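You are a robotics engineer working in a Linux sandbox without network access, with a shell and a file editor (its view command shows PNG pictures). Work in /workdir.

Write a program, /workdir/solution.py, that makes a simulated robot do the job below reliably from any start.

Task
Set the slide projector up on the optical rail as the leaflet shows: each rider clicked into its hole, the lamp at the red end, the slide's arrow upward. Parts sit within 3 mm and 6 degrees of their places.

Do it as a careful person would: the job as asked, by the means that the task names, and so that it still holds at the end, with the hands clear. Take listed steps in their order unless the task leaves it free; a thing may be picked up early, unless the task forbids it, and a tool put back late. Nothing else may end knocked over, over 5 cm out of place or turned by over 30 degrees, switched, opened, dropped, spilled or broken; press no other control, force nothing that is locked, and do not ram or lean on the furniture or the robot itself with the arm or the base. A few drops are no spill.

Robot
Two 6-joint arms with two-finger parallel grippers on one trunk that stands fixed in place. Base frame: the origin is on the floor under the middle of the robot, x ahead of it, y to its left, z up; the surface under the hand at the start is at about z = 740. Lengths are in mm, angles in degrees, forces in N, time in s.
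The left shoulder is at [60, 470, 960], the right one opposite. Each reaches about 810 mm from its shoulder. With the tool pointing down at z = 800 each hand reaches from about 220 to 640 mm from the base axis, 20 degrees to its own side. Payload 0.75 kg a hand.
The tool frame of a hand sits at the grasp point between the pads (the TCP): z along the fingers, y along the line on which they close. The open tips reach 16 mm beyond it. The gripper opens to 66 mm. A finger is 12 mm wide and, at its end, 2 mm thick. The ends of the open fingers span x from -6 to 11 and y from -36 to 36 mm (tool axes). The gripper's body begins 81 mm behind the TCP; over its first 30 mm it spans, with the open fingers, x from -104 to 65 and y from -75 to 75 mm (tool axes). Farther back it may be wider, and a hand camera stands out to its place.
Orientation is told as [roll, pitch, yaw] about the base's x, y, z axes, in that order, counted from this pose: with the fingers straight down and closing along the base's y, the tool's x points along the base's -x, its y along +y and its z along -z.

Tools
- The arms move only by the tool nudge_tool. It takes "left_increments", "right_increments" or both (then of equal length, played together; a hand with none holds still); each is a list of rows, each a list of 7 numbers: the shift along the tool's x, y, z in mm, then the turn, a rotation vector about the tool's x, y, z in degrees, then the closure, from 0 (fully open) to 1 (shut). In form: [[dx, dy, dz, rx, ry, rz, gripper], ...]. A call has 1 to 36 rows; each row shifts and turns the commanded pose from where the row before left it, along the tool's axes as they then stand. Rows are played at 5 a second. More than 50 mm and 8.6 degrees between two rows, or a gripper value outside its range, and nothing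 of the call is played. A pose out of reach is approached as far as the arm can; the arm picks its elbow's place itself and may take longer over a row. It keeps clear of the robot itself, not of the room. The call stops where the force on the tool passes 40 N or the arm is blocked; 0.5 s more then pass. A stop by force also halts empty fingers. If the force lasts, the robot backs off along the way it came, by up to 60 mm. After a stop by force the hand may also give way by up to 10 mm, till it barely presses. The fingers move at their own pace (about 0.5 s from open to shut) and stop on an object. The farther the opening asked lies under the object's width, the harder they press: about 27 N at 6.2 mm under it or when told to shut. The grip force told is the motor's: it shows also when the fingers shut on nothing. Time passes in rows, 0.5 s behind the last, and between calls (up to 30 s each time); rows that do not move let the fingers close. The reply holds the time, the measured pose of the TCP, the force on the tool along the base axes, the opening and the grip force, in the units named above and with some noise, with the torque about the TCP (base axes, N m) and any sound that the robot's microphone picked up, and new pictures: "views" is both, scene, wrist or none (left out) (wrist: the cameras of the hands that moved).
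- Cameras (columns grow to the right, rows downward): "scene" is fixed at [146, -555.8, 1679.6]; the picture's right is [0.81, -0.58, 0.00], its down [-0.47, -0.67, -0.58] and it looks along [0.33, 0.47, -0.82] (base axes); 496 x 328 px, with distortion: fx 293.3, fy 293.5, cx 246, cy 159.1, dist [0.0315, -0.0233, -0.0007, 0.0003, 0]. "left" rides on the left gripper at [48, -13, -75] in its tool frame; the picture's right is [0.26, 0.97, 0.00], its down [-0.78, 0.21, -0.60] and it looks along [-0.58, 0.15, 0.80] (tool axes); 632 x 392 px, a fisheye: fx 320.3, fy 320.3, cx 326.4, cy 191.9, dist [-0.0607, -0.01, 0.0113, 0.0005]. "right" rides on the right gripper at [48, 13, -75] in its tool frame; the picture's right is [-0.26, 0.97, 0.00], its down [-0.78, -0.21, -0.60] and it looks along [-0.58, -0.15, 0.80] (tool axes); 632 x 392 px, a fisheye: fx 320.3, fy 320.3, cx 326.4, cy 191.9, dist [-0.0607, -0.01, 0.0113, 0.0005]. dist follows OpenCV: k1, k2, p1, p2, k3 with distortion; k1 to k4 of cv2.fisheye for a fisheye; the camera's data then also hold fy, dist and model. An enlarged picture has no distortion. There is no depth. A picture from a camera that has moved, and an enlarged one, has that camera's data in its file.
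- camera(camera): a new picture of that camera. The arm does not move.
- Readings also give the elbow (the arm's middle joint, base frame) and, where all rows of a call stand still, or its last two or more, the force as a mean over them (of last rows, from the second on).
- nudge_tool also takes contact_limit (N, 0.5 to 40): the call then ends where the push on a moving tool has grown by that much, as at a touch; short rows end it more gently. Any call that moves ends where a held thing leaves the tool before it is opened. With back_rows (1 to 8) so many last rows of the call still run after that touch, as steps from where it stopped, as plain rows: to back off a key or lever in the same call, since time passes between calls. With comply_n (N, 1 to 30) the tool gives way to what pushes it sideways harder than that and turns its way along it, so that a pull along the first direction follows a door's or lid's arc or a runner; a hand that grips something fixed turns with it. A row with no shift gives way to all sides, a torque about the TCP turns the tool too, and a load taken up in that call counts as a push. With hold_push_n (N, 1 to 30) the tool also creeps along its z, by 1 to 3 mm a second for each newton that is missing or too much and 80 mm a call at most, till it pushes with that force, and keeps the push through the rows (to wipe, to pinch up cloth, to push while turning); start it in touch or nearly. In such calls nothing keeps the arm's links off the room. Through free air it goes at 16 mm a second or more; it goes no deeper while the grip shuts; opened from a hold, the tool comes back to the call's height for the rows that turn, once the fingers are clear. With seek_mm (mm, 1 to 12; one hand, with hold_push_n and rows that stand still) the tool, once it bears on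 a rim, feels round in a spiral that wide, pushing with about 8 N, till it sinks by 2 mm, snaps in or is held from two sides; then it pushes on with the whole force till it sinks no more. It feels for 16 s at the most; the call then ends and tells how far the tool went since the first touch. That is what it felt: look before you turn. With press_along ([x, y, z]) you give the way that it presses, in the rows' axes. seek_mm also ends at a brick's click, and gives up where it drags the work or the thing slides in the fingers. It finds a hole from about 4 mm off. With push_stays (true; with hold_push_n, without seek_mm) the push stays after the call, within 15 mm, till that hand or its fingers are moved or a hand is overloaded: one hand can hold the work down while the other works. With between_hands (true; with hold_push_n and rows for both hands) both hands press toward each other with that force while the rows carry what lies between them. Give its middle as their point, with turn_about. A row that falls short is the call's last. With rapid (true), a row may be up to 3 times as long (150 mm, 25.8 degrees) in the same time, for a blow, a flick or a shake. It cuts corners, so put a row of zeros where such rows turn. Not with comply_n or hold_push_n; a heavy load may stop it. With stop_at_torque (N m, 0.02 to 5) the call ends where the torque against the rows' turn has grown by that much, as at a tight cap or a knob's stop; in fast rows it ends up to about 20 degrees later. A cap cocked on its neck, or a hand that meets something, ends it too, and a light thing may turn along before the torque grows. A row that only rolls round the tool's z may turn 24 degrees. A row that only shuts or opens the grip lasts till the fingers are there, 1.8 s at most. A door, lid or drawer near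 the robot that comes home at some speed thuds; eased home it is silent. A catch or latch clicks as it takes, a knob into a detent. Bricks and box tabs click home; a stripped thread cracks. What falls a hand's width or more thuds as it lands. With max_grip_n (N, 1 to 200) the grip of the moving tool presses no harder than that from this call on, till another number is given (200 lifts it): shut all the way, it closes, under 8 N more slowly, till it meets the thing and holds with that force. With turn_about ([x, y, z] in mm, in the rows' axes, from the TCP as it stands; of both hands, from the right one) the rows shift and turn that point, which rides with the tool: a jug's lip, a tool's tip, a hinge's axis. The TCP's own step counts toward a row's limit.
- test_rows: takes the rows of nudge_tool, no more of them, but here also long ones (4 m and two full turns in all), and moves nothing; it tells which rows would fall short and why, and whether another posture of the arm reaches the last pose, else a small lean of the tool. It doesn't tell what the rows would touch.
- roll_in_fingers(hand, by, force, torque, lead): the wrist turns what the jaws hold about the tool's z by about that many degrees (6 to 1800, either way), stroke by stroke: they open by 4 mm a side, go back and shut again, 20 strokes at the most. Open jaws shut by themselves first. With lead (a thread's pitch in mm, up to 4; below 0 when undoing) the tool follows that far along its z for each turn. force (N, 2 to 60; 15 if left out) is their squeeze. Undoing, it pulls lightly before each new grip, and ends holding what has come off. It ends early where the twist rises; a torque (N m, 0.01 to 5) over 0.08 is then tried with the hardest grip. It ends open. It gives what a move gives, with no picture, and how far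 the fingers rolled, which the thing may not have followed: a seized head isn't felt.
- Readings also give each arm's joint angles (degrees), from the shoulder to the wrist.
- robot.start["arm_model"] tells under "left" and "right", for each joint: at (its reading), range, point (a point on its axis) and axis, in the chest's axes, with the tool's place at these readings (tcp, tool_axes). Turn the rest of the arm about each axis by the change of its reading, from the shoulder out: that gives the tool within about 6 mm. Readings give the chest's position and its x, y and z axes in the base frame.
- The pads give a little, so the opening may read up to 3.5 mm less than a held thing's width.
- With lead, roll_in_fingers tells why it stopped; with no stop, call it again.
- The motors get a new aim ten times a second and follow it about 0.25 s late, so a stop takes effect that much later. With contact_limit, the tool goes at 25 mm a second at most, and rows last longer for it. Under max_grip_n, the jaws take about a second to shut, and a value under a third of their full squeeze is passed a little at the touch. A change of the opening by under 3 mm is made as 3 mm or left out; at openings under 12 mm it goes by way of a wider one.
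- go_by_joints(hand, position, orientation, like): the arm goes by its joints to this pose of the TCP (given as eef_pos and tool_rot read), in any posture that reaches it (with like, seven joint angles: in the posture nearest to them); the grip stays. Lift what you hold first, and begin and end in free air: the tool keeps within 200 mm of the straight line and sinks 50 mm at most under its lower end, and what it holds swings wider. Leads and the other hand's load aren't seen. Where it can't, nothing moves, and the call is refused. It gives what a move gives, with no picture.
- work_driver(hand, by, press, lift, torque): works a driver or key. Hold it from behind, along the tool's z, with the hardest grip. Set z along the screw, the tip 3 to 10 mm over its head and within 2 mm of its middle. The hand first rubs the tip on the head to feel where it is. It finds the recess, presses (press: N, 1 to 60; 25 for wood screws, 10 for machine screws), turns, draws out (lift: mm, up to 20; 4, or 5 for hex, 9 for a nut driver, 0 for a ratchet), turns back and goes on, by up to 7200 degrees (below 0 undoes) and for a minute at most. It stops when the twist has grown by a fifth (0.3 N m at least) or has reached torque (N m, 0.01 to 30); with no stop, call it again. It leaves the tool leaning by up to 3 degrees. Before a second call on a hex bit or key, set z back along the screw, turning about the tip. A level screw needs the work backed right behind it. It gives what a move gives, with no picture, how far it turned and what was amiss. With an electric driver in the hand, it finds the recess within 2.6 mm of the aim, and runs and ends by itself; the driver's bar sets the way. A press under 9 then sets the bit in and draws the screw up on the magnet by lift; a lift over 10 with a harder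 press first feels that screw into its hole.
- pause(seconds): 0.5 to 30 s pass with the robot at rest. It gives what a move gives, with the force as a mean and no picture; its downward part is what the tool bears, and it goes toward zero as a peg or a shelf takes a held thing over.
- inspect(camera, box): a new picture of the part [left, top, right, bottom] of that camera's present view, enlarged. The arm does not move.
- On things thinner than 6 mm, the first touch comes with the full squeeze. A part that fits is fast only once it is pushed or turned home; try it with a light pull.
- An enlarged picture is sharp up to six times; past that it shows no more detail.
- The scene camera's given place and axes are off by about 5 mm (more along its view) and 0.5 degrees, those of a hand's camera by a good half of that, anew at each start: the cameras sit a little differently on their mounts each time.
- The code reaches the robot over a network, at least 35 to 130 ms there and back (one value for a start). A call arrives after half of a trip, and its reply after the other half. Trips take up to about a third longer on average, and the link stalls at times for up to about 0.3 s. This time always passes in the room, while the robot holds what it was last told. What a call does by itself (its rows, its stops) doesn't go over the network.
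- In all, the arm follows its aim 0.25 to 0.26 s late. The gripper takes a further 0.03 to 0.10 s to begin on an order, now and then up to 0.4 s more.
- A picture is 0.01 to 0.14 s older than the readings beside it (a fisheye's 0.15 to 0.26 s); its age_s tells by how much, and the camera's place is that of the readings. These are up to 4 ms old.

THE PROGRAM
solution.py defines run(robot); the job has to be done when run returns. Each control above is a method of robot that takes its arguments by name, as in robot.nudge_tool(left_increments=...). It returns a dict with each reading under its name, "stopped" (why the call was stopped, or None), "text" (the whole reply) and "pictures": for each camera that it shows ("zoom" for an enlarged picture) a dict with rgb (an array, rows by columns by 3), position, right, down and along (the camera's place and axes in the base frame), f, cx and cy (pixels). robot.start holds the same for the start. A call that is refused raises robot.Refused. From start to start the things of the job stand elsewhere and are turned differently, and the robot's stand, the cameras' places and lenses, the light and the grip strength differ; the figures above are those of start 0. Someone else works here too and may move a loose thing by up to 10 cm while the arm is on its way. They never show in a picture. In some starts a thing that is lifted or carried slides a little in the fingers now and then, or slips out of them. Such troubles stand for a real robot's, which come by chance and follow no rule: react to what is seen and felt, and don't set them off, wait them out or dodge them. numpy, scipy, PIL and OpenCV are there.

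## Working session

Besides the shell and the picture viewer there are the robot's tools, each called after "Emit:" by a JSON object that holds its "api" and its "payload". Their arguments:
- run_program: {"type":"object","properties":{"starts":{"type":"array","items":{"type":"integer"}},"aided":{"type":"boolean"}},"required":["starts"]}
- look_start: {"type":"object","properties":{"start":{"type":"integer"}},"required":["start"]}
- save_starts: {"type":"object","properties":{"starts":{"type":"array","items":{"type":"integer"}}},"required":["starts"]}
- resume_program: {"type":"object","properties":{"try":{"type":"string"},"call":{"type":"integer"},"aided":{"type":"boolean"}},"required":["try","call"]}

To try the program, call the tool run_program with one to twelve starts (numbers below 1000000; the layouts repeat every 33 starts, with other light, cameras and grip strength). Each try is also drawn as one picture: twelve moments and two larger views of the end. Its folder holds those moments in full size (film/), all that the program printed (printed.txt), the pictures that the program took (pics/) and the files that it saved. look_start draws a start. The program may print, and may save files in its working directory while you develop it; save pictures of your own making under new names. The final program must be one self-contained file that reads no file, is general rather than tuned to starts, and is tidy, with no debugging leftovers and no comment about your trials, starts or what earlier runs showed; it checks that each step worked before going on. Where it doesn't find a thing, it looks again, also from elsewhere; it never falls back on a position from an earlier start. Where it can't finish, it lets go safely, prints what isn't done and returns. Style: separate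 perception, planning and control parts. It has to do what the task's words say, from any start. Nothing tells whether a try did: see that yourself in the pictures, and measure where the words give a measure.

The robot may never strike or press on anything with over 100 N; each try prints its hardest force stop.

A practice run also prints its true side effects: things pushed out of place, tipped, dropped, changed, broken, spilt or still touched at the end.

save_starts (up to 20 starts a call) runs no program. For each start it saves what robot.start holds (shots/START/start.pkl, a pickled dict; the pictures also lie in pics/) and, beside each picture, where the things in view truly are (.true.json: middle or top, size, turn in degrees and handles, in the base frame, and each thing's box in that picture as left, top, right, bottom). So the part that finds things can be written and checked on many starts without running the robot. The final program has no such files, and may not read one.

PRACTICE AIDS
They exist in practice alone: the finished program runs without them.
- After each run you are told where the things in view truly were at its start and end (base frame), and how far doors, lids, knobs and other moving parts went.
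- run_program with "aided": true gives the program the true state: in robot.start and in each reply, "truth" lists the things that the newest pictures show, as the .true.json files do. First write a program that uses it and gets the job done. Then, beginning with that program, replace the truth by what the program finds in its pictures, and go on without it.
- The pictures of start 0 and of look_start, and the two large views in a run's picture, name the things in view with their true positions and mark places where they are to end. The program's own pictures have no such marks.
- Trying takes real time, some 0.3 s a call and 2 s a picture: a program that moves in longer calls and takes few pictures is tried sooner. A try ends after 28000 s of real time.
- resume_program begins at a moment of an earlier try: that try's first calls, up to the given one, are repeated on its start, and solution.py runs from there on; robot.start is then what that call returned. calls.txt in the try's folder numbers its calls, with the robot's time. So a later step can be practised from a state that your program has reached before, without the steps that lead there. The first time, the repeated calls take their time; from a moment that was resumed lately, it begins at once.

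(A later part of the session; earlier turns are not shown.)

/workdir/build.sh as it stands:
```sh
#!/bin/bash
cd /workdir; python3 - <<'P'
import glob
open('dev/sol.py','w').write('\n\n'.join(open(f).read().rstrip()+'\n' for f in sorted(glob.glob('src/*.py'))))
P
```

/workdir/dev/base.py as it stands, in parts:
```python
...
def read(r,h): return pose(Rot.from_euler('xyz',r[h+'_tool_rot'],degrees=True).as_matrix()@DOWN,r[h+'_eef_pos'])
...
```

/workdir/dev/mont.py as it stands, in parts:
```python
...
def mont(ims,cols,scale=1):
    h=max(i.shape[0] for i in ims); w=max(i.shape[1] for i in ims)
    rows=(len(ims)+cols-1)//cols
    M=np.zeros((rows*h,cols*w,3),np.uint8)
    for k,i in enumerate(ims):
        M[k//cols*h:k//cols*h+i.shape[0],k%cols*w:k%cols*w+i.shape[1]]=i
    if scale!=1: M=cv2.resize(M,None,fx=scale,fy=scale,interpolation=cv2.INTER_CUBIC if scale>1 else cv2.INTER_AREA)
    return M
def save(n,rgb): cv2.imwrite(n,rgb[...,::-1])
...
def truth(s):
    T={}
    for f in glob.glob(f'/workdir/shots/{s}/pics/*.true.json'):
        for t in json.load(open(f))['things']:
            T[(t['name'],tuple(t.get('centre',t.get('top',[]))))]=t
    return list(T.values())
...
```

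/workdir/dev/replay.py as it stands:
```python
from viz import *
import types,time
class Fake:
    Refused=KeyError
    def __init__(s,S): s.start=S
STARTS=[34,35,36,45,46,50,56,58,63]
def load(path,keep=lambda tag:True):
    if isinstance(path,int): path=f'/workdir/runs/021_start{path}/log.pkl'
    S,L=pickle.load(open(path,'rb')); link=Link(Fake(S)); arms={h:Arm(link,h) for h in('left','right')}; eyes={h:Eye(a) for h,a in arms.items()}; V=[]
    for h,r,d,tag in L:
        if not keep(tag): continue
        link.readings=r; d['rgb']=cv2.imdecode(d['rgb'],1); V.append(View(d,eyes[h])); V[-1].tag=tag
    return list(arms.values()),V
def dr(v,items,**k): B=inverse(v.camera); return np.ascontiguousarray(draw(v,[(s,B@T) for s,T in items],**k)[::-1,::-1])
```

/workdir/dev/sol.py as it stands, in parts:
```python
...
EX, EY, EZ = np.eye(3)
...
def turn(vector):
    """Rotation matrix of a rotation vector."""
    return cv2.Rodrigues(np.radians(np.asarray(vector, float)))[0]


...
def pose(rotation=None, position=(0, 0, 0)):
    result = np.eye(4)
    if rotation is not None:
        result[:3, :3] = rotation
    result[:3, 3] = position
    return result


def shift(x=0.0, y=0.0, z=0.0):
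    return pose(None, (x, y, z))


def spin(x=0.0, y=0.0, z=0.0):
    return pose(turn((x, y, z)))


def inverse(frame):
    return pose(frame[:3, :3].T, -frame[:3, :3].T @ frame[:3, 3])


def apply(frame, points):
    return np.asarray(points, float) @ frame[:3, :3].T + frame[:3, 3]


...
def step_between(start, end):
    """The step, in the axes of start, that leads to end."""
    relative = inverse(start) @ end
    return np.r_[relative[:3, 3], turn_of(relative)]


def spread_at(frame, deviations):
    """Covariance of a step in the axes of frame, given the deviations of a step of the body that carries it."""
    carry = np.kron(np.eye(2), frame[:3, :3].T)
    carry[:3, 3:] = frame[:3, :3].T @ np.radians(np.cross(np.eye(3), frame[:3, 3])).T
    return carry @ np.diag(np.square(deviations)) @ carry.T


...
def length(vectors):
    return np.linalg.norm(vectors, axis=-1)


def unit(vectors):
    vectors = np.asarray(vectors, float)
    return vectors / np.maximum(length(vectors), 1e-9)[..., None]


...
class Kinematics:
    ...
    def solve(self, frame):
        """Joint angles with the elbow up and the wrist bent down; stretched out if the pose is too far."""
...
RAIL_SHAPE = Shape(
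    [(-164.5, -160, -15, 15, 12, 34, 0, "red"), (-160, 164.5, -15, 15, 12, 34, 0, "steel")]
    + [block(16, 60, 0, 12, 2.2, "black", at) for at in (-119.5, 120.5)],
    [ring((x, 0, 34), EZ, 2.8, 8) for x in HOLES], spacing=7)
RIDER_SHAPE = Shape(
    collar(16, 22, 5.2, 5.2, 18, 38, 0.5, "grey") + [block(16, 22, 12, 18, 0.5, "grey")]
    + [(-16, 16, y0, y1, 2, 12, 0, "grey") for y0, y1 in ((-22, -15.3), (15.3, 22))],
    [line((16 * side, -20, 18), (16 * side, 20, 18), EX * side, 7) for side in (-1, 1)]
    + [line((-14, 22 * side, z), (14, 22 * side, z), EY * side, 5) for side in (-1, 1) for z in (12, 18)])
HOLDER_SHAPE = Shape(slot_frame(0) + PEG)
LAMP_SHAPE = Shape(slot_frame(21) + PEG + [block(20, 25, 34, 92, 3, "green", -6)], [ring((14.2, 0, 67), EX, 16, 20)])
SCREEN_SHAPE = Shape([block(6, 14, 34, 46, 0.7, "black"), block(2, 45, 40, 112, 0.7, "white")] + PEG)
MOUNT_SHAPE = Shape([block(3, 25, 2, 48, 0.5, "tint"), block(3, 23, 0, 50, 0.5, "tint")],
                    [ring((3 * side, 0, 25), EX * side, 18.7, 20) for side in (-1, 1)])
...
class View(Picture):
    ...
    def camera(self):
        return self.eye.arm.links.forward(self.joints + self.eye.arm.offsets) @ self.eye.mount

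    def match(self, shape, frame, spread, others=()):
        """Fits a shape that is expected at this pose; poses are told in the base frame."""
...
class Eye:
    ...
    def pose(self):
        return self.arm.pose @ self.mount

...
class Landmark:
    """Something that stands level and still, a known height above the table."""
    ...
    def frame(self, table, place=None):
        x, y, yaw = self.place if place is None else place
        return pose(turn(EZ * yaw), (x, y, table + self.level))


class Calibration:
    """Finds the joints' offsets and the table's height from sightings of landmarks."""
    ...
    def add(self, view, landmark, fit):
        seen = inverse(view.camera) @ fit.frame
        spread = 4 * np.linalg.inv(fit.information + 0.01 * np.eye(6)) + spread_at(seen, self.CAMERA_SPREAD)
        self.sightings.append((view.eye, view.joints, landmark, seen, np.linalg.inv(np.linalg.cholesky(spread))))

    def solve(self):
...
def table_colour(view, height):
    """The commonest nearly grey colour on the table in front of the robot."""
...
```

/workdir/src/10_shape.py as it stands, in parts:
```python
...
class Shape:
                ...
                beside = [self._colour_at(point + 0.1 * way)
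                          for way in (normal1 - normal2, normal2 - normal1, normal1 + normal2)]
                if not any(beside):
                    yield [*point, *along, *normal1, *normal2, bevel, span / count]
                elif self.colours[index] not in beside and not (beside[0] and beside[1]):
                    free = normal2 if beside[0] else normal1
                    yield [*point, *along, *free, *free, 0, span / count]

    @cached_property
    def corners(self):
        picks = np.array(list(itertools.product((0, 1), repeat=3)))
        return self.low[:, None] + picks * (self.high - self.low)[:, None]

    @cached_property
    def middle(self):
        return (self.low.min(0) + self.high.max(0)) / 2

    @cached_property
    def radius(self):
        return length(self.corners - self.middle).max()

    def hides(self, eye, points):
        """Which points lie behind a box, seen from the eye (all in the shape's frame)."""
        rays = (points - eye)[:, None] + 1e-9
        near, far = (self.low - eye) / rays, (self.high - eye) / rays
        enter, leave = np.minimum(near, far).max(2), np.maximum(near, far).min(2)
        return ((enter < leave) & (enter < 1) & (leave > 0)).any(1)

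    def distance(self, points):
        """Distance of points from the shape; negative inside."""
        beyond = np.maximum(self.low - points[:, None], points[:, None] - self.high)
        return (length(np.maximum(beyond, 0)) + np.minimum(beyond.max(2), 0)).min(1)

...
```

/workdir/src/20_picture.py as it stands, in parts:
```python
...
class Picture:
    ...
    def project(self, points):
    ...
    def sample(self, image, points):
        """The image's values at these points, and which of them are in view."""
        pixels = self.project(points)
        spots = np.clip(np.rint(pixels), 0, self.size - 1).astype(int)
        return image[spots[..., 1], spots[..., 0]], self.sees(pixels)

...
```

View /workdir/tmp/a.png

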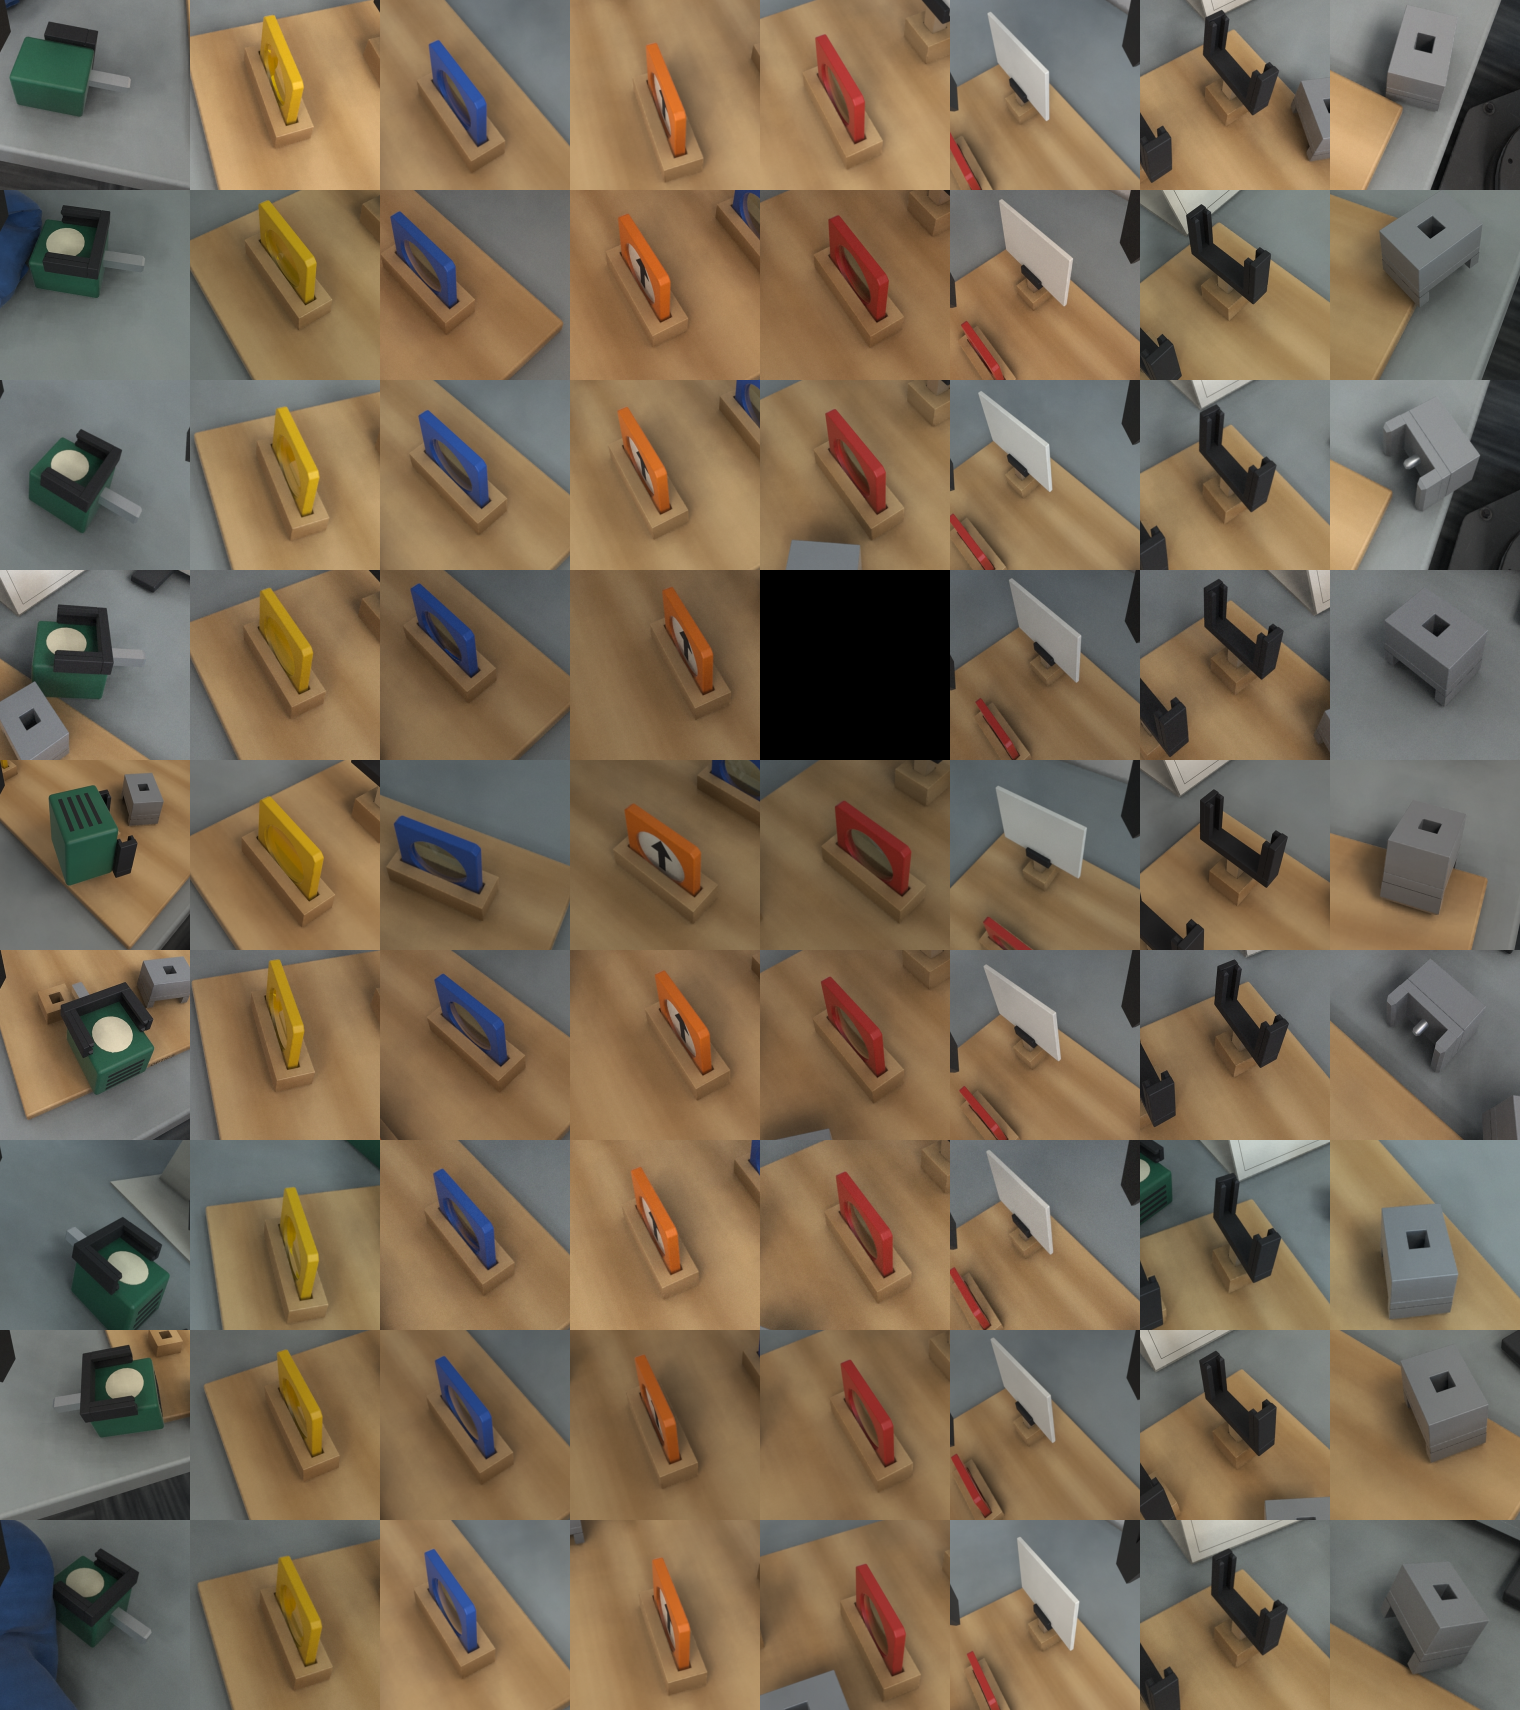

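View /workdir/tmp/b.png

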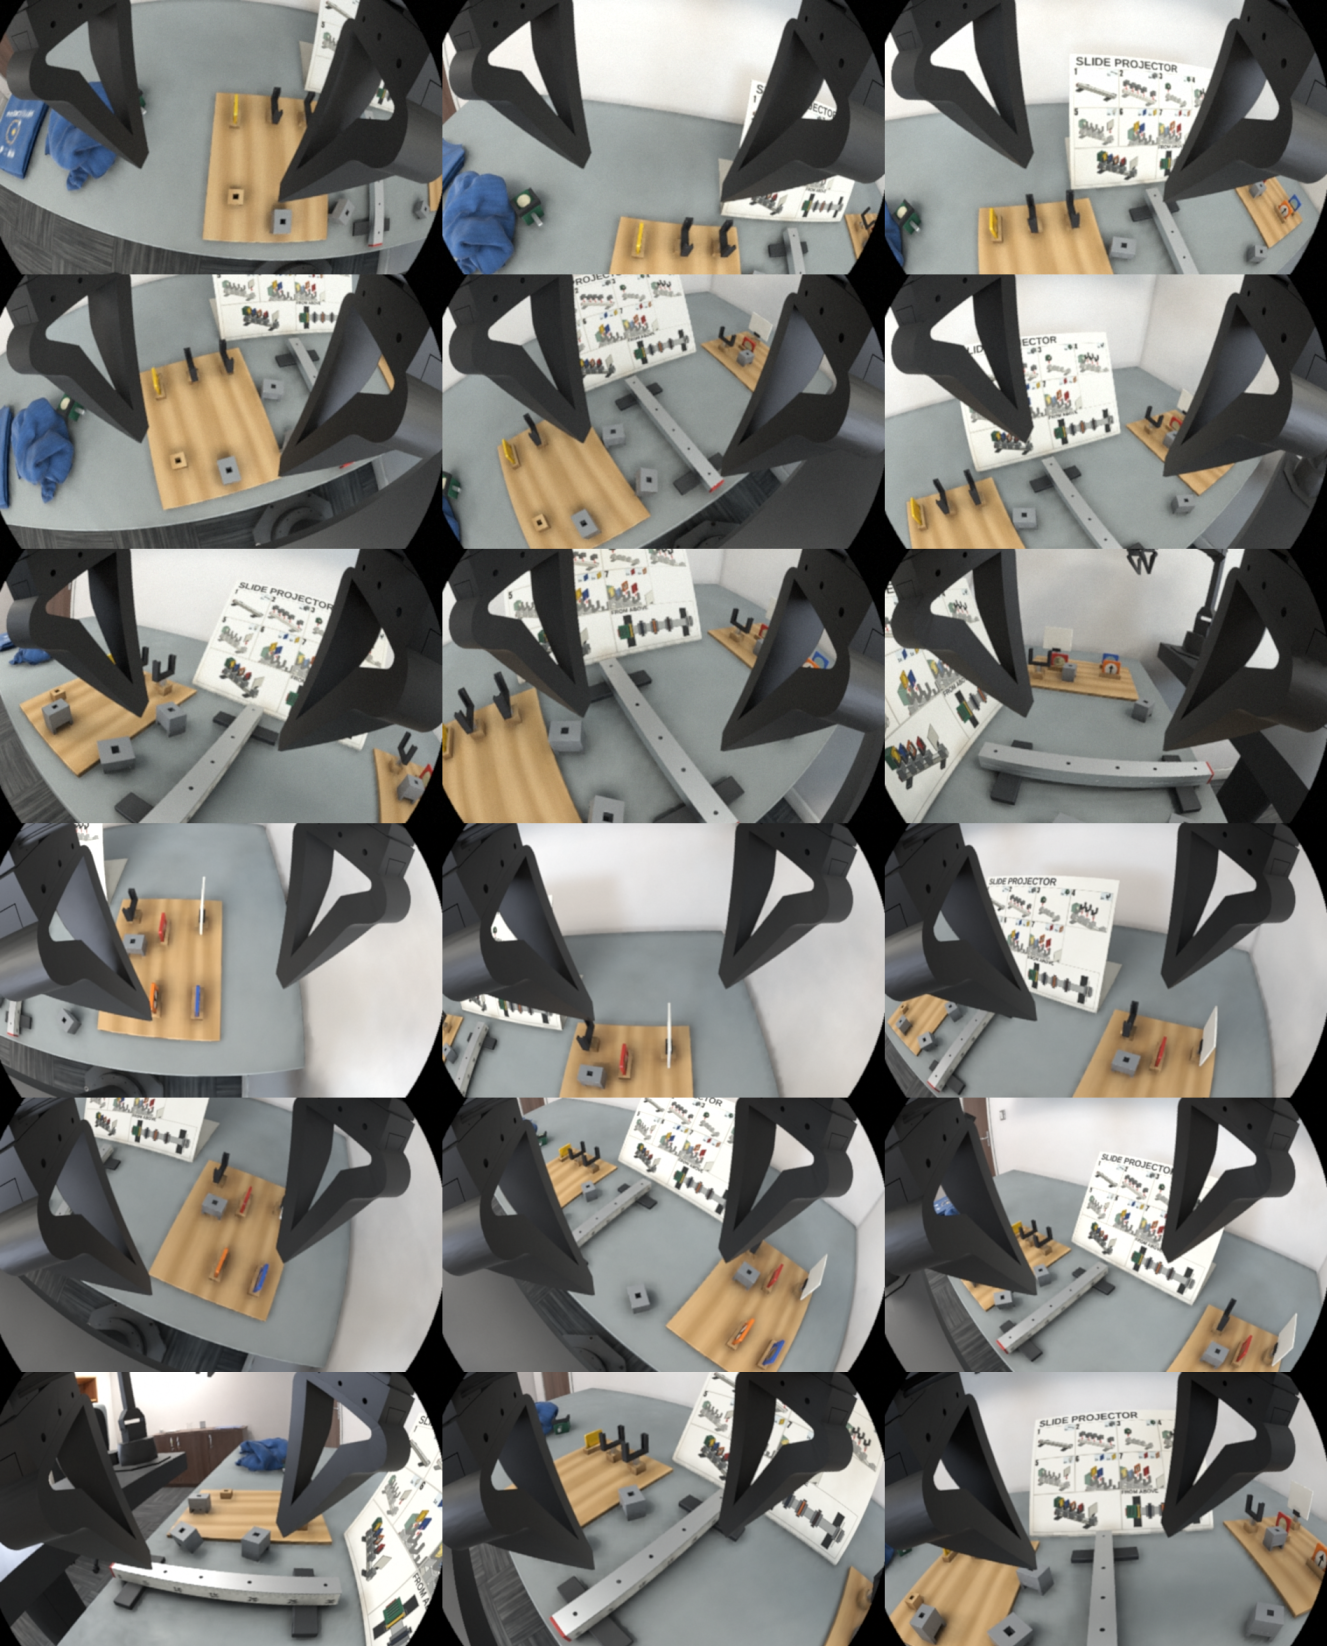

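```bash
cd /workdir && python3 - <<'E'
p='src/10_shape.py'; s=open(p).read()
s=s.replace('''    def hides(self, eye, points):''','''    @cached_property
    def skin(self):
        """Points just outside the faces, and the colour under each."""
        points, colours = [], []
        for low, high, colour in zip(self.low, self.high, self.colours):
            lines = [np.linspace(a, b, 2 * max(1, round((b - a) / 8)) + 1)[1::2] for a, b in zip(low, high)]
            for axis in range(3):
                face = list(itertools.product(*lines[:axis], (low[axis] - 0.1, high[axis] + 0.1), *lines[axis + 1:]))
                points += face
                colours += [colour] * len(face)
        outside = self.distance(np.array(points)) > 0
        return np.array(points)[outside], np.array(colours)[outside]

    def hides(self, eye, points):''')
open(p,'w').write(s)
E
./build.sh; cd dev; cat > t15.py <<'E'
from replay import *
from collections import defaultdict
SH={'lamp':(LAMP_SHAPE,[1,0,46]),'holder':(HOLDER_SHAPE,[0,0,38]),'screen':(SCREEN_SHAPE,[0,0,56]),'rider':(RIDER_SHAPE,[0,0,19])}
ST=defaultdict(list); CAL={}
def stats(v,sh,F,ref,name):
    P,C=sh.skin; T=inverse(v.camera)@F; vis=~sh.hides(inverse(T)[:3,3],P)
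    if sh is MOUNT_SHAPE: vis&=(np.hypot(P[:,1],P[:,2]-25)>21)&(P[:,2]>20)
    if sh in(HOLDER_SHAPE,SCREEN_SHAPE): vis&=P[:,2]>25
    c,ok=v.sample(v.colours,apply(T,P))
    for k in set(C[vis&ok]): ST[name,k].append(c[vis&ok&(C==k)]-ref)
for s in STARTS:
    arms,V=load(s); cal=Calibration(arms); t=[t for t in truth(s%33) if 'rail' in t['name']][0]
    lm=Landmark(pose(turn(EZ*t['yaw']),t['centre']),0); ref={}
    for a in arms:
        W=[v for v in V if v.eye.arm is a and isinstance(v.tag,str)]
        for k,v in enumerate(W[4:]):
            g=lm.frame(cal.table); f=v.match(RAIL_SHAPE,g,spread_at(inverse(v.camera)@g,[4,4,8,3,3,3] if k==0 else [4,4,4,2,2,2]))
            if f.support>.6 and f.count>80: cal.add(v,lm,f); cal.solve()
            print(round(f.support,2),end=' ')
        tc=np.array([table_colour(v,740) for v in W]); ref[a]=np.median(tc,0); print(s,a.name,ref[a],tc.std(0),a.offsets)
        for v in W[6:]: stats(v,RAIL_SHAPE,lm.frame(cal.table),ref[a],'rail')
    CAL[s]=([a.offsets for a in arms],cal.table,lm.frame(cal.table))
    for v in V:
        if isinstance(v.tag,str): continue
        t=v.tag[0]; n=t['name']; sh,c=next((x for k,x in SH.items() if k in n),(MOUNT_SHAPE,[0,0,25]))
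        if t['tilt'] and not('lamp' in n and t['tilt']==90 and s!=34): continue
        g=pose(turn(EZ*t['yaw']),t['centre'])@spin(y=-t['tilt'])@shift(*-np.array(c))
        f=v.match(sh,g,spread_at(inverse(v.camera)@g,[4,4,4,1,1,1]))
        ST[n,'sup'].append(np.array([[f.support,length(step_between(g,f.frame)[:3]),length(step_between(g,f.frame)[3:])]]))
        if f.support>.5: stats(v,sh,f.frame,ref[v.eye.arm],n)
for k,x in sorted(ST.items()):
    x=np.vstack(x); print(k,len(x),*np.percentile(x,[10,50,90],axis=0).T)
pickle.dump(CAL,open('cal21.pkl','wb'))
E
time python3 t15.py
```

```text
0.85 0.87 0.89 0.87 0.85 34 left [ 5.18 -0.02  0.01] [0.07 0.   0.  ] [ 0.   -0.14  0.32  2.17  2.44 -0.43]
0.78 0.77 0.82 0.75 0.84 34 right [ 5.11 -0.04 -0.01] [0.05 0.   0.  ] [ 0.67  0.15  0.01 -1.87  1.48 -0.3 ]
0.9 0.93 0.89 0.94 0.92 35 left [ 5.15 -0.06  0.02] [0.04 0.   0.  ] [ 0.    0.14  0.14 -3.44  0.68 -4.28]
0.86 0.88 0.9 0.91 0.87 35 right [5.03 0.01 0.03] [0.04 0.   0.  ] [-0.08  0.04 -0.11 -0.08  2.67 -1.01]
0.74 0.76 0.72 0.82 0.85 36 left [ 5.   -0.05 -0.  ] [0.04 0.   0.  ] [-0.    0.18  0.16  1.06 -0.03  2.65]
0.82 0.85 0.87 0.87 0.82 36 right [ 4.9  -0.06 -0.01] [0.03 0.   0.  ] [-0.53  0.25 -0.09  0.39  1.31  2.76]
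0.81 0.81 0.75 0.85 0.86 45 left [ 5.03 -0.03 -0.01] [0.05 0.   0.  ] [ 0.   -0.02  0.03 -0.86 -0.05  0.8 ]
0.84 0.86 0.83 0.84 0.76 45 right [ 4.88 -0.04 -0.01] [0.06 0.   0.  ] [-0.81 -0.04  0.2   2.25 -0.46 -3.07]
0.82 0.85 0.9 0.92 0.9 46 left [ 5.02 -0.01  0.02] [0.03 0.   0.  ] [ 0.   -0.05 -0.2   0.95 -1.06 -0.78]
0.88 0.88 0.83 0.8 0.76 46 right [ 4.86 -0.07 -0.01] [0.06 0.   0.  ] [ 0.02  0.14 -0.22 -1.22 -0.08  0.12]
0.79 0.81 0.83 0.89 0.91 50 left [ 5.12 -0.03 -0.01] [0.03 0.   0.  ] [ 0.    0.33 -0.38  0.43  2.27  4.13]
0.83 0.84 0.78 0.85 0.81 50 right [ 4.99 -0.02  0.  ] [0.05 0.   0.  ] [-0.14 -0.14  0.06  2.04 -1.67  2.93]
0.84 0.85 0.85 0.85 0.83 56 left [ 5.23 -0.09 -0.01] [0.07 0.   0.  ] [ 0.    0.17 -0.33  1.82 -2.88  1.97]
0.85 0.88 0.8 0.81 0.85 56 right [ 5.11 -0.03 -0.  ] [0.07 0.   0.  ] [-0.93 -0.18  0.63  0.16 -0.34  1.9 ]
0.78 0.87 0.86 0.91 0.84 58 left [ 5.12 -0.03  0.02] [0.08 0.   0.  ] [-0.    0.19 -0.12 -3.98 -0.82 -1.28]
0.77 0.77 0.79 0.79 0.83 58 right [ 4.96 -0.04  0.  ] [0.06 0.   0.  ] [-0.31 -0.16  0.15  0.53 -0.07  1.27]
0.86 0.87 0.83 0.87 0.83 63 left [ 5.08 -0.04  0.02] [0.05 0.   0.  ] [-0.    0.33 -0.73  1.48 -0.76  2.53]
0.76 0.8 0.8 0.82 0.85 63 right [ 5.09 -0.04  0.  ] [0.06 0.   0.  ] [ 0.29  0.14 -0.05 -1.94 -0.47 -3.83]
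('black mount holder', np.str_('black')) 3369 [-1.5  -1.24 -0.97] [0.02 0.05 0.11] [-0.04 -0.01  0.06]
('black mount holder', np.str_('steel')) 3 [-0.53 -0.47 -0.46] [0.21 0.21 0.22] [0.23 0.25 0.26]
('black mount holder', 'sup') 54 [0.82 0.85 0.88] [3.18 5.6  9.67] [0.33 0.61 0.87]
('blue condenser lens', 'sup') 18 [0.72 0.74 0.76] [3.21 4.96 7.97] [0.32 0.6  0.97]
('blue condenser lens', np.str_('tint')) 504 [-0.83 -0.69 -0.55] [-0.45 -0.12 -0.03] [-0.59 -0.44 -0.36]
('green lamp house', np.str_('black')) 200 [-1.72 -1.33 -1.19] [-0.03  0.02  0.07] [-0.05 -0.02  0.05]
('green lamp house', np.str_('green')) 332 [-1.35 -0.87 -0.33] [-0.59 -0.37  0.06] [0.08 0.17 0.22]
('green lamp house', np.str_('steel')) 22 [-0.66 -0.45 -0.22] [-0.06  0.    0.02] [-0.03 -0.01  0.02]
('green lamp house', 'sup') 12 [0.37 0.46 0.83] [ 5.31 15.72 17.99] [0.59 1.31 2.57]
('grey rider', np.str_('grey')) 3353 [-0.72 -0.41 -0.16] [0.   0.02 0.13] [-0.03 -0.01  0.1 ]
('grey rider', 'sup') 64 [0.83 0.9  0.96] [1.83 4.13 8.25] [0.26 0.55 0.82]
('optics leaflet', 'sup') 2 [0.3  0.33 0.35] [2.12 4.64 7.15] [0.86 0.94 1.01]
('orange arrow slide', 'sup') 18 [0.68 0.73 0.76] [3.95 5.79 7.77] [0.26 0.67 0.87]
('orange arrow slide', np.str_('tint')) 504 [-0.7  -0.44 -0.28] [0.57 0.66 0.69] [0.58 0.8  0.95]
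('rail', np.str_('black')) 4699 [-1.21 -0.84 -0.5 ] [-0.    0.02  0.03] [-0.03 -0.01  0.01]
('rail', np.str_('red')) 262 [-0.71 -0.32  0.02] [0.08 0.39 0.88] [0.   0.03 0.06]
('rail', np.str_('steel')) 13579 [-0.36  0.04  0.24] [-0.01  0.03  0.04] [-0.01  0.    0.03]
('red projection lens', 'sup') 16 [0.73 0.75 0.76] [3.58 6.08 9.68] [0.25 0.69 1.05]
('red projection lens', np.str_('tint')) 448 [-0.92 -0.76 -0.57] [0.79 0.89 1.08] [0.07 0.22 0.25]
('white screen', np.str_('black')) 252 [-1.5  -1.18 -0.92] [0.03 0.09 0.18] [-0.    0.03  0.15]
('white screen', np.str_('steel')) 16 [-0.78 -0.44 -0.31] [0.19 0.21 0.23] [0.2  0.23 0.26]
('white screen', 'sup') 18 [0.81 0.85 0.89] [2.05 5.67 8.8 ] [0.22 0.63 0.85]
('white screen', np.str_('white')) 2088 [-0.12  0.08  0.28] [0.04 0.05 0.07] [0.02 0.04 0.05]
('yellow filter', 'sup') 18 [0.72 0.74 0.76] [ 3.97  6.75 11.72] [0.38 0.59 0.95]
('yellow filter', np.str_('tint')) 504 [-0.64 -0.45 -0.24] [0.24 0.29 0.31] [0.96 1.18 1.54]
real	1m8.986s
user	1m9.144s
sys	0m0.560s
```

```bash
cd /workdir/dev; cat >> replay.py <<'E'
def loadc(s,keep=lambda t:isinstance(t,str)):
    arms,V=load(s,keep); o,table,rail=pickle.load(open('/workdir/dev/cal21.pkl','rb'))[s]
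    for a,x in zip(arms,o): a.offsets=x
    return arms,V,table,rail
def gimg(m): return np.repeat(np.clip(255*np.asarray(m,float),0,255).astype(np.uint8)[::-1,::-1,None],3,2)
E
cat > t16.py <<'E'
from replay import *
ims=[]
for s in STARTS:
    arms,V,table,rail=loadc(s); M=[]
    for v in V:
        P=GROUND.points(table+4); c,ok=v.sample(v.colours-table_colour(v,table),apply(inverse(v.camera),P))
        ok&=unit(v.camera[:3,3]-P)[...,2]>.55
        c[~ok]=np.nan; M.append(c)
    M=np.nan_to_num(np.nanmedian(M,0),nan=-1)
    ims+=[gimg(.6+M[...,0]*.8),gimg(.4+M[...,1]*5),gimg(.4+M[...,2]*5)]
    w=M[(M[...,1]>.15)&(M[...,2]>.2)]; print(s,*np.percentile(w,[10,50,90],axis=0).T,end=' ')
    w=M[(M[...,1]<-.15)&(M[...,2]<-.2)&(M[...,2]>-1)]; print(*np.percentile(w,[10,50,90],axis=0).T)
save('../tmp/a.png',mont(ims,3,1))
E
python3 t16.py 2>/dev/null
```

```text
34 [-0.22  0.01  0.13] [0.2  0.23 0.26] [0.29 0.32 0.36] [-0.79 -0.59 -0.39] [-0.33 -0.29 -0.22] [-0.4  -0.38 -0.32]
35 [-0.26 -0.03  0.11] [0.2  0.23 0.26] [0.29 0.32 0.36] [-0.77 -0.52 -0.3 ] [-0.33 -0.28 -0.2 ] [-0.4  -0.37 -0.31]
36 [-0.22  0.01  0.14] [0.22 0.24 0.27] [0.29 0.33 0.36] [-0.77 -0.55 -0.35] [-0.33 -0.29 -0.21] [-0.4  -0.37 -0.32]
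45 [-0.23 -0.    0.11] [0.21 0.24 0.26] [0.3  0.33 0.36] [-0.81 -0.59 -0.39] [-0.33 -0.29 -0.21] [-0.4  -0.37 -0.32]
46 [-0.29 -0.04  0.12] [0.21 0.24 0.27] [0.29 0.33 0.36] [-1.05 -0.58 -0.4 ] [-0.35 -0.29 -0.21] [-0.41 -0.37 -0.32]
50 [-0.24  0.01  0.13] [0.21 0.24 0.26] [0.29 0.33 0.36] [-0.77 -0.54 -0.35] [-0.32 -0.29 -0.21] [-0.4  -0.37 -0.32]
56 [-0.29 -0.06  0.07] [0.2  0.23 0.26] [0.29 0.32 0.36] [-0.82 -0.6  -0.42] [-0.33 -0.28 -0.2 ] [-0.4  -0.37 -0.3 ]
58 [-0.27 -0.03  0.09] [0.21 0.23 0.26] [0.29 0.33 0.36] [-0.8  -0.59 -0.4 ] [-0.33 -0.29 -0.21] [-0.4  -0.37 -0.31]
63 [-0.23  0.01  0.13] [0.21 0.23 0.26] [0.29 0.32 0.36] [-0.77 -0.56 -0.36] [-0.33 -0.29 -0.22] [-0.4  -0.37 -0.32]
```

View /workdir/tmp/a.png

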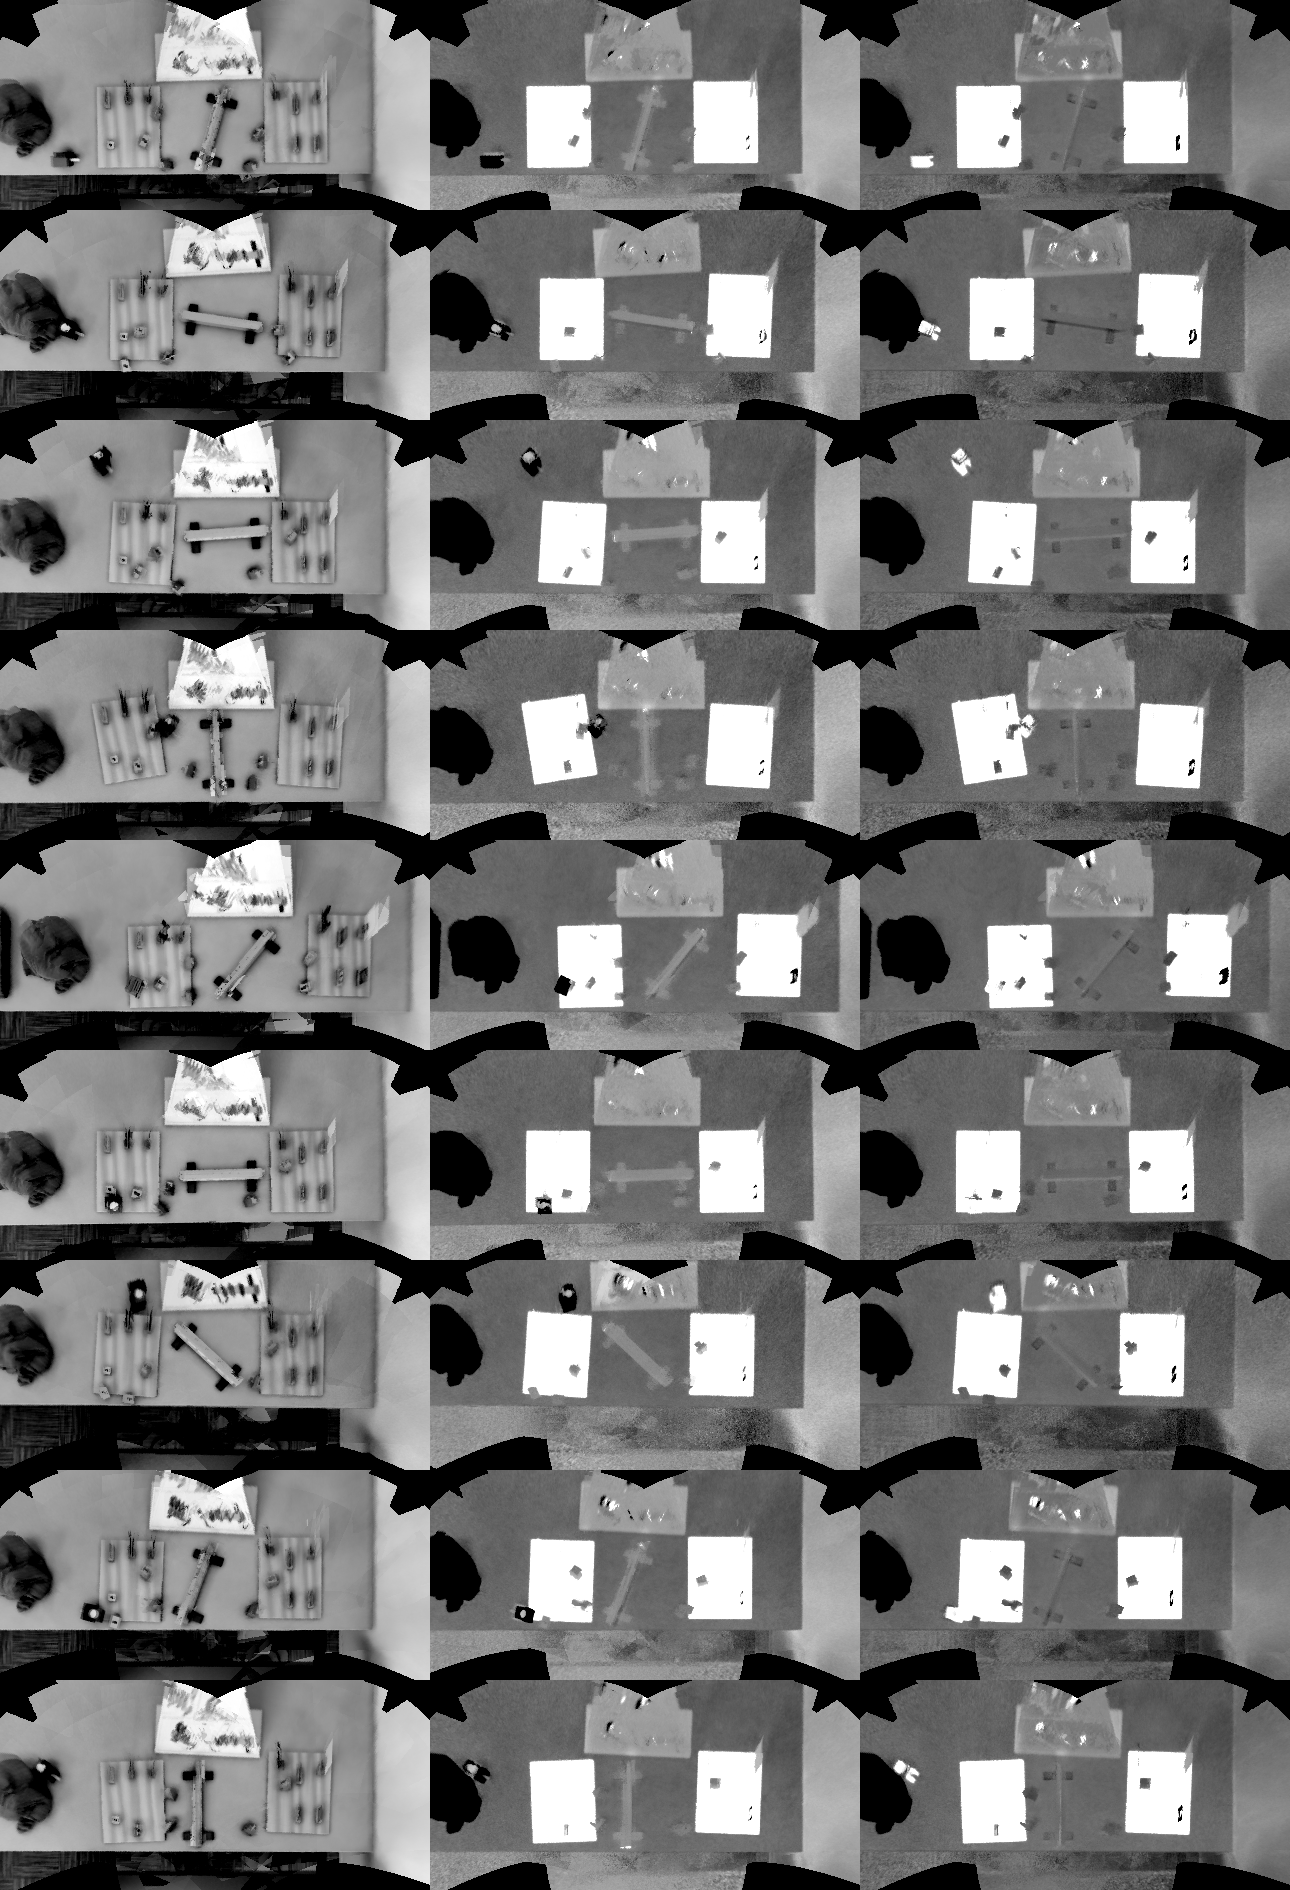

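```bash
cd /workdir/dev; cat > t17.py <<'E'
from replay import *
ims=[]
def ortho(v,F,pts):
    px=v.project(apply(inverse(v.camera)@F,pts)).astype(np.float32); return (255*(cv2.remap(v.rgb,px,None,cv2.INTER_CUBIC)/255)**.7).astype(np.uint8)
def grid(im,lo,sc=6):
    for k in range(0,im.shape[0],5*sc): im[k,::4]=(0,255,255); im[::4,k]=(0,255,255)
    return im
a=np.arange(360)/6
U,Vv=np.meshgrid(a,a)
arms,V,table,rail=loadc(46,lambda t:not isinstance(t,str))
for v in V:
    t=v.tag[0]; n=t['name']
    if 'slide' in n or 'red' in n:
        g=pose(turn(EZ*t['yaw']),t['centre'])@shift(z=-25); f=v.match(MOUNT_SHAPE,g,spread_at(inverse(v.camera)@g,[4,4,4,1,1,1]),[(STAND_SHAPE,g)])
        if inverse(f.frame)[0]@v.camera[:,3]<-120:
            ims.append(grid(ortho(v,f.frame,np.dstack([U*0-3,30-U,55-Vv])),0)); ims.append(dr(v,[(MOUNT_SHAPE,f.frame),(STAND_SHAPE,f.frame)],crop=360,scale=1.2))
    if 'lamp' in n:
        g=pose(turn(EZ*t['yaw']),t['centre'])@shift(-1,0,-46); f=v.match(LAMP_SHAPE,g,spread_at(inverse(v.camera)@g,[4,4,4,1,1,1])); print(f.support,f.frame[:3,3],table)
        ims.append(grid(ortho(v,f.frame,np.dstack([U-35,Vv-30,U*0+92])),0)); ims.append(dr(v,[(LAMP_SHAPE,f.frame)],crop=360,scale=.9))
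arms,V,table,rail=loadc(35,lambda t:not isinstance(t,str) and 'slide' in t[0]['name'])
for v in V: ims.append(cv2.resize(v.rgb[::-1,::-1][160:-160,160:-160],(360,360)))
save('../tmp/a.png',mont(ims,4,1))
E
python3 t17.py
```

```text
0.7659099634763893 [338.97 320.11 749.89] 739.9356561171497
0.8318652243917652 [339.11 319.66 749.  ] 739.9356561171497
```

View /workdir/tmp/a.png

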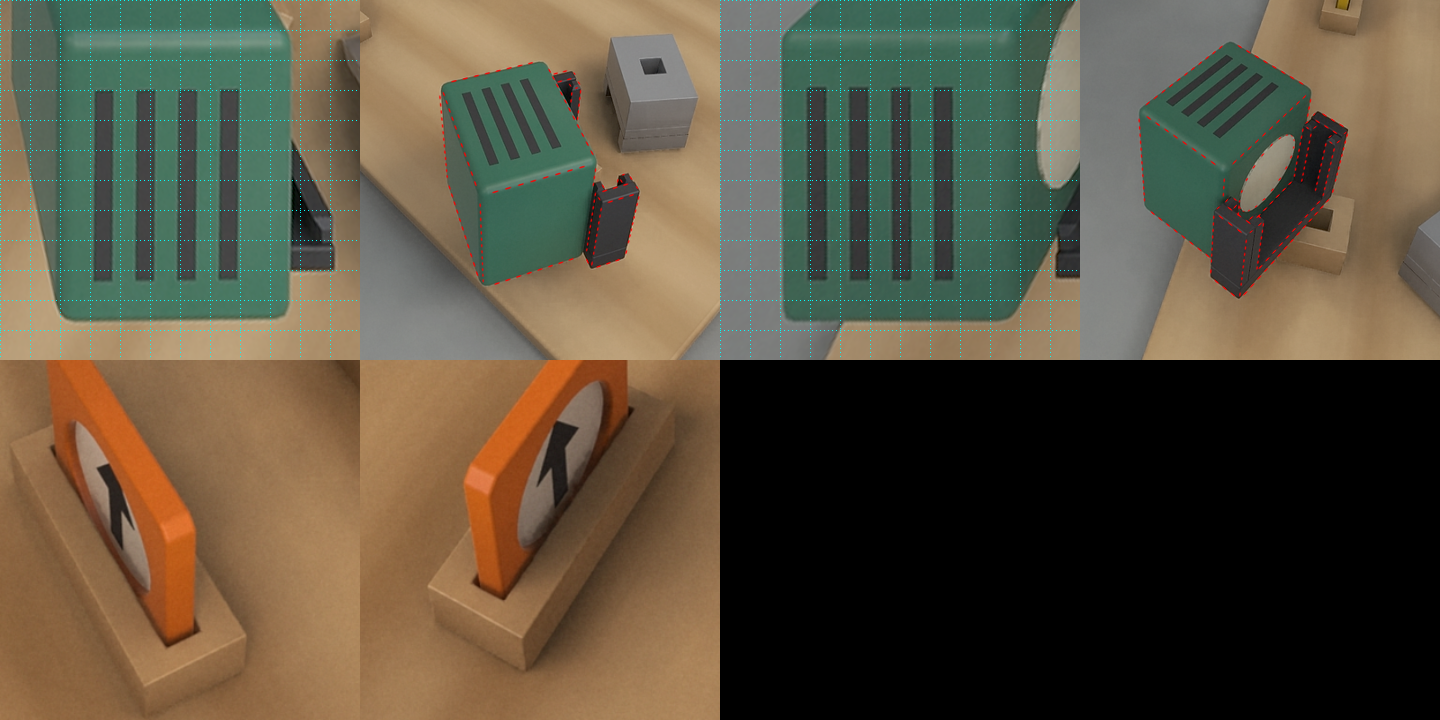

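```bash
cd /workdir/dev; cat > t17.py <<'E'
from replay import *
ims=[]
def ortho(v,F,pts):
    px=v.project(apply(inverse(v.camera)@F,pts)).astype(np.float32); return (255*(cv2.remap(v.rgb,px,None,cv2.INTER_CUBIC)/255)**.7).astype(np.uint8)
def grid(im,lo,sc=6):
    for k in range(0,im.shape[0],5*sc): im[k,::4]=(0,255,255); im[::4,k]=(0,255,255)
    return im
a=np.arange(360)/6
U,Vv=np.meshgrid(a,a); R=[]
for s in (46,35,34,56):
  arms,V,table,rail=loadc(s,lambda t:not isinstance(t,str) and ('slide' in t[0]['name'] or 'blue' in t[0]['name']))
  for v in V:
    t=v.tag[0]; n=t['name']
    g=pose(turn(EZ*t['yaw']),t['centre'])@shift(z=-25); f=v.match(MOUNT_SHAPE,g,spread_at(inverse(v.camera)@g,[4,4,4,1,1,1]),[(STAND_SHAPE,g)])
    x=inverse(f.frame)[0]@v.camera[:,3]
    R.append((n,-abs(x),x,grid(ortho(v,f.frame,np.dstack([U*0+3*np.sign(x),30-U,55-Vv])),0)))
R.sort(key=lambda r:r[:2]); R=R[:3]+R[8:11]; print([r[:3] for r in R])
save('../tmp/a.png',mont([r[3] for r in R],3,1))
E
python3 t17.py; ls ../runs/013_start3/*.png | head -40 | xargs -n1 basename | tr '\n' ' '; cat lsq.py
```

```text
[('blue condenser lens', np.float64(-125.69090950864967), np.float64(-125.69090950864967)), ('blue condenser lens', np.float64(-84.64543468919642), np.float64(-84.64543468919642)), ('blue condenser lens', np.float64(-82.90282772216285), np.float64(82.90282772216285)), ('orange arrow slide', np.float64(-109.80879465290886), np.float64(-109.80879465290886)), ('orange arrow slide', np.float64(-106.4312003301101), np.float64(106.4312003301101)), ('orange arrow slide', np.float64(-104.85740836092634), np.float64(104.85740836092634))]
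film.png v01_cal.png v02_cal.png v03_cal.png v04_cal.png v05_cal.png v06_pre.png v07_held.png v08_held.png v09_tgt.png v10_held.png v11_pre.png v12_held.png v13_held.png v14_tgt.png v15_held.png v16_held.png v17_tgt.png v18_held.png v19_held.png v20_tgt.png v21_held.png v22_held.png v23_tgt.png v24_held.png v25_held.png v26_tgt.png v27_held.png v28_held.png v29_tgt.png v30_held.png v31_held.png v32_tgt.png v33_held.png v34_held.png v35_tgt.png v36_held.png v37_pre.png v38_held.png v39_held.png from viz import *
import inspect
def joint(make,views,blurs,fixed=(),par=None,sig=3.,spread=(20,20,20,8,8,8),quiet=False):
    """views: [pic, T, arg, expected]; blurs in px"""
    par=par or {k:v.default for k,v in inspect.signature(make).parameters.items() if k!='arg'}
    keys=[k for k in par if k not in fixed]; p0=dict(par); n=len(keys); P=np.diag(np.array(spread,float)**-2.)
    for blur in blurs:
        cache={}
        H=np.eye(n)/sig**2; g=np.array([p0[k]-par[k] for k in keys])/sig**2; back=[]; sup=[]
        for v in views:
            pic,T,arg,E=v
            if arg not in cache: cache[arg]=[make(arg,**par)]+[make(arg,**{**par,k:par[k]+1e-5}) for k in keys]
            S=cache[arg]; pts,px,nr,sp=visible_edges(pic,S[0],T)
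            if len(pts)<8: sup.append(0); continue
            pl,w=pic.crossings(px,nr,sp,int(2.2*blur)+3)
            m=w*np.exp(-.5*(pl/blur)**2); sh=m/(m.sum(1,keepdims=True)+.2); W=sh.sum(1)/blur**2; r=dot(sh,pl)/blur**2; sup.append(1.2*sh.sum(1).mean())
            al=dot(pic.project(apply(T,pts[:,None]+.01*np.vstack([np.zeros(3),np.eye(3)]))),nr[:,None]); s=(al[:,1:]-al[:,:1])/.01
            J=np.hstack([s,np.radians(np.cross(pts,s))]); D=np.zeros((len(pts),n))
            for i in range(n):
                q=visible_edges(pic,S[i+1],T)[0]
                d=q[length(q[None]-pts[:,None]).argmin(1)]-pts; d[length(d)>1e-3]=0
                D[:,i]=dot(s,d)/1e-5
            A=np.linalg.inv((J.T*W)@J+P); B=(J.T*W)@D; a=J.T@r+P@step_between(T,E)
            H+=(D.T*W)@D-B.T@A@B; g+=D.T@r-B.T@A@a; back.append((v,A,B,a))
        d=np.linalg.solve(H,g)
        for k,x in zip(keys,d): par[k]+=x
        for v,A,B,a in back: v[1]=v[1]@step_pose(A@(a-B@d))
    sd=np.sqrt(np.diag(np.linalg.inv(H)))
    if not quiet: print(np.array(sup)[:30]); print(', '.join(f'{k}={par[k]:.2f}~{s:.2f}' for k,s in zip(keys,sd)),flush=True)
    return par
```

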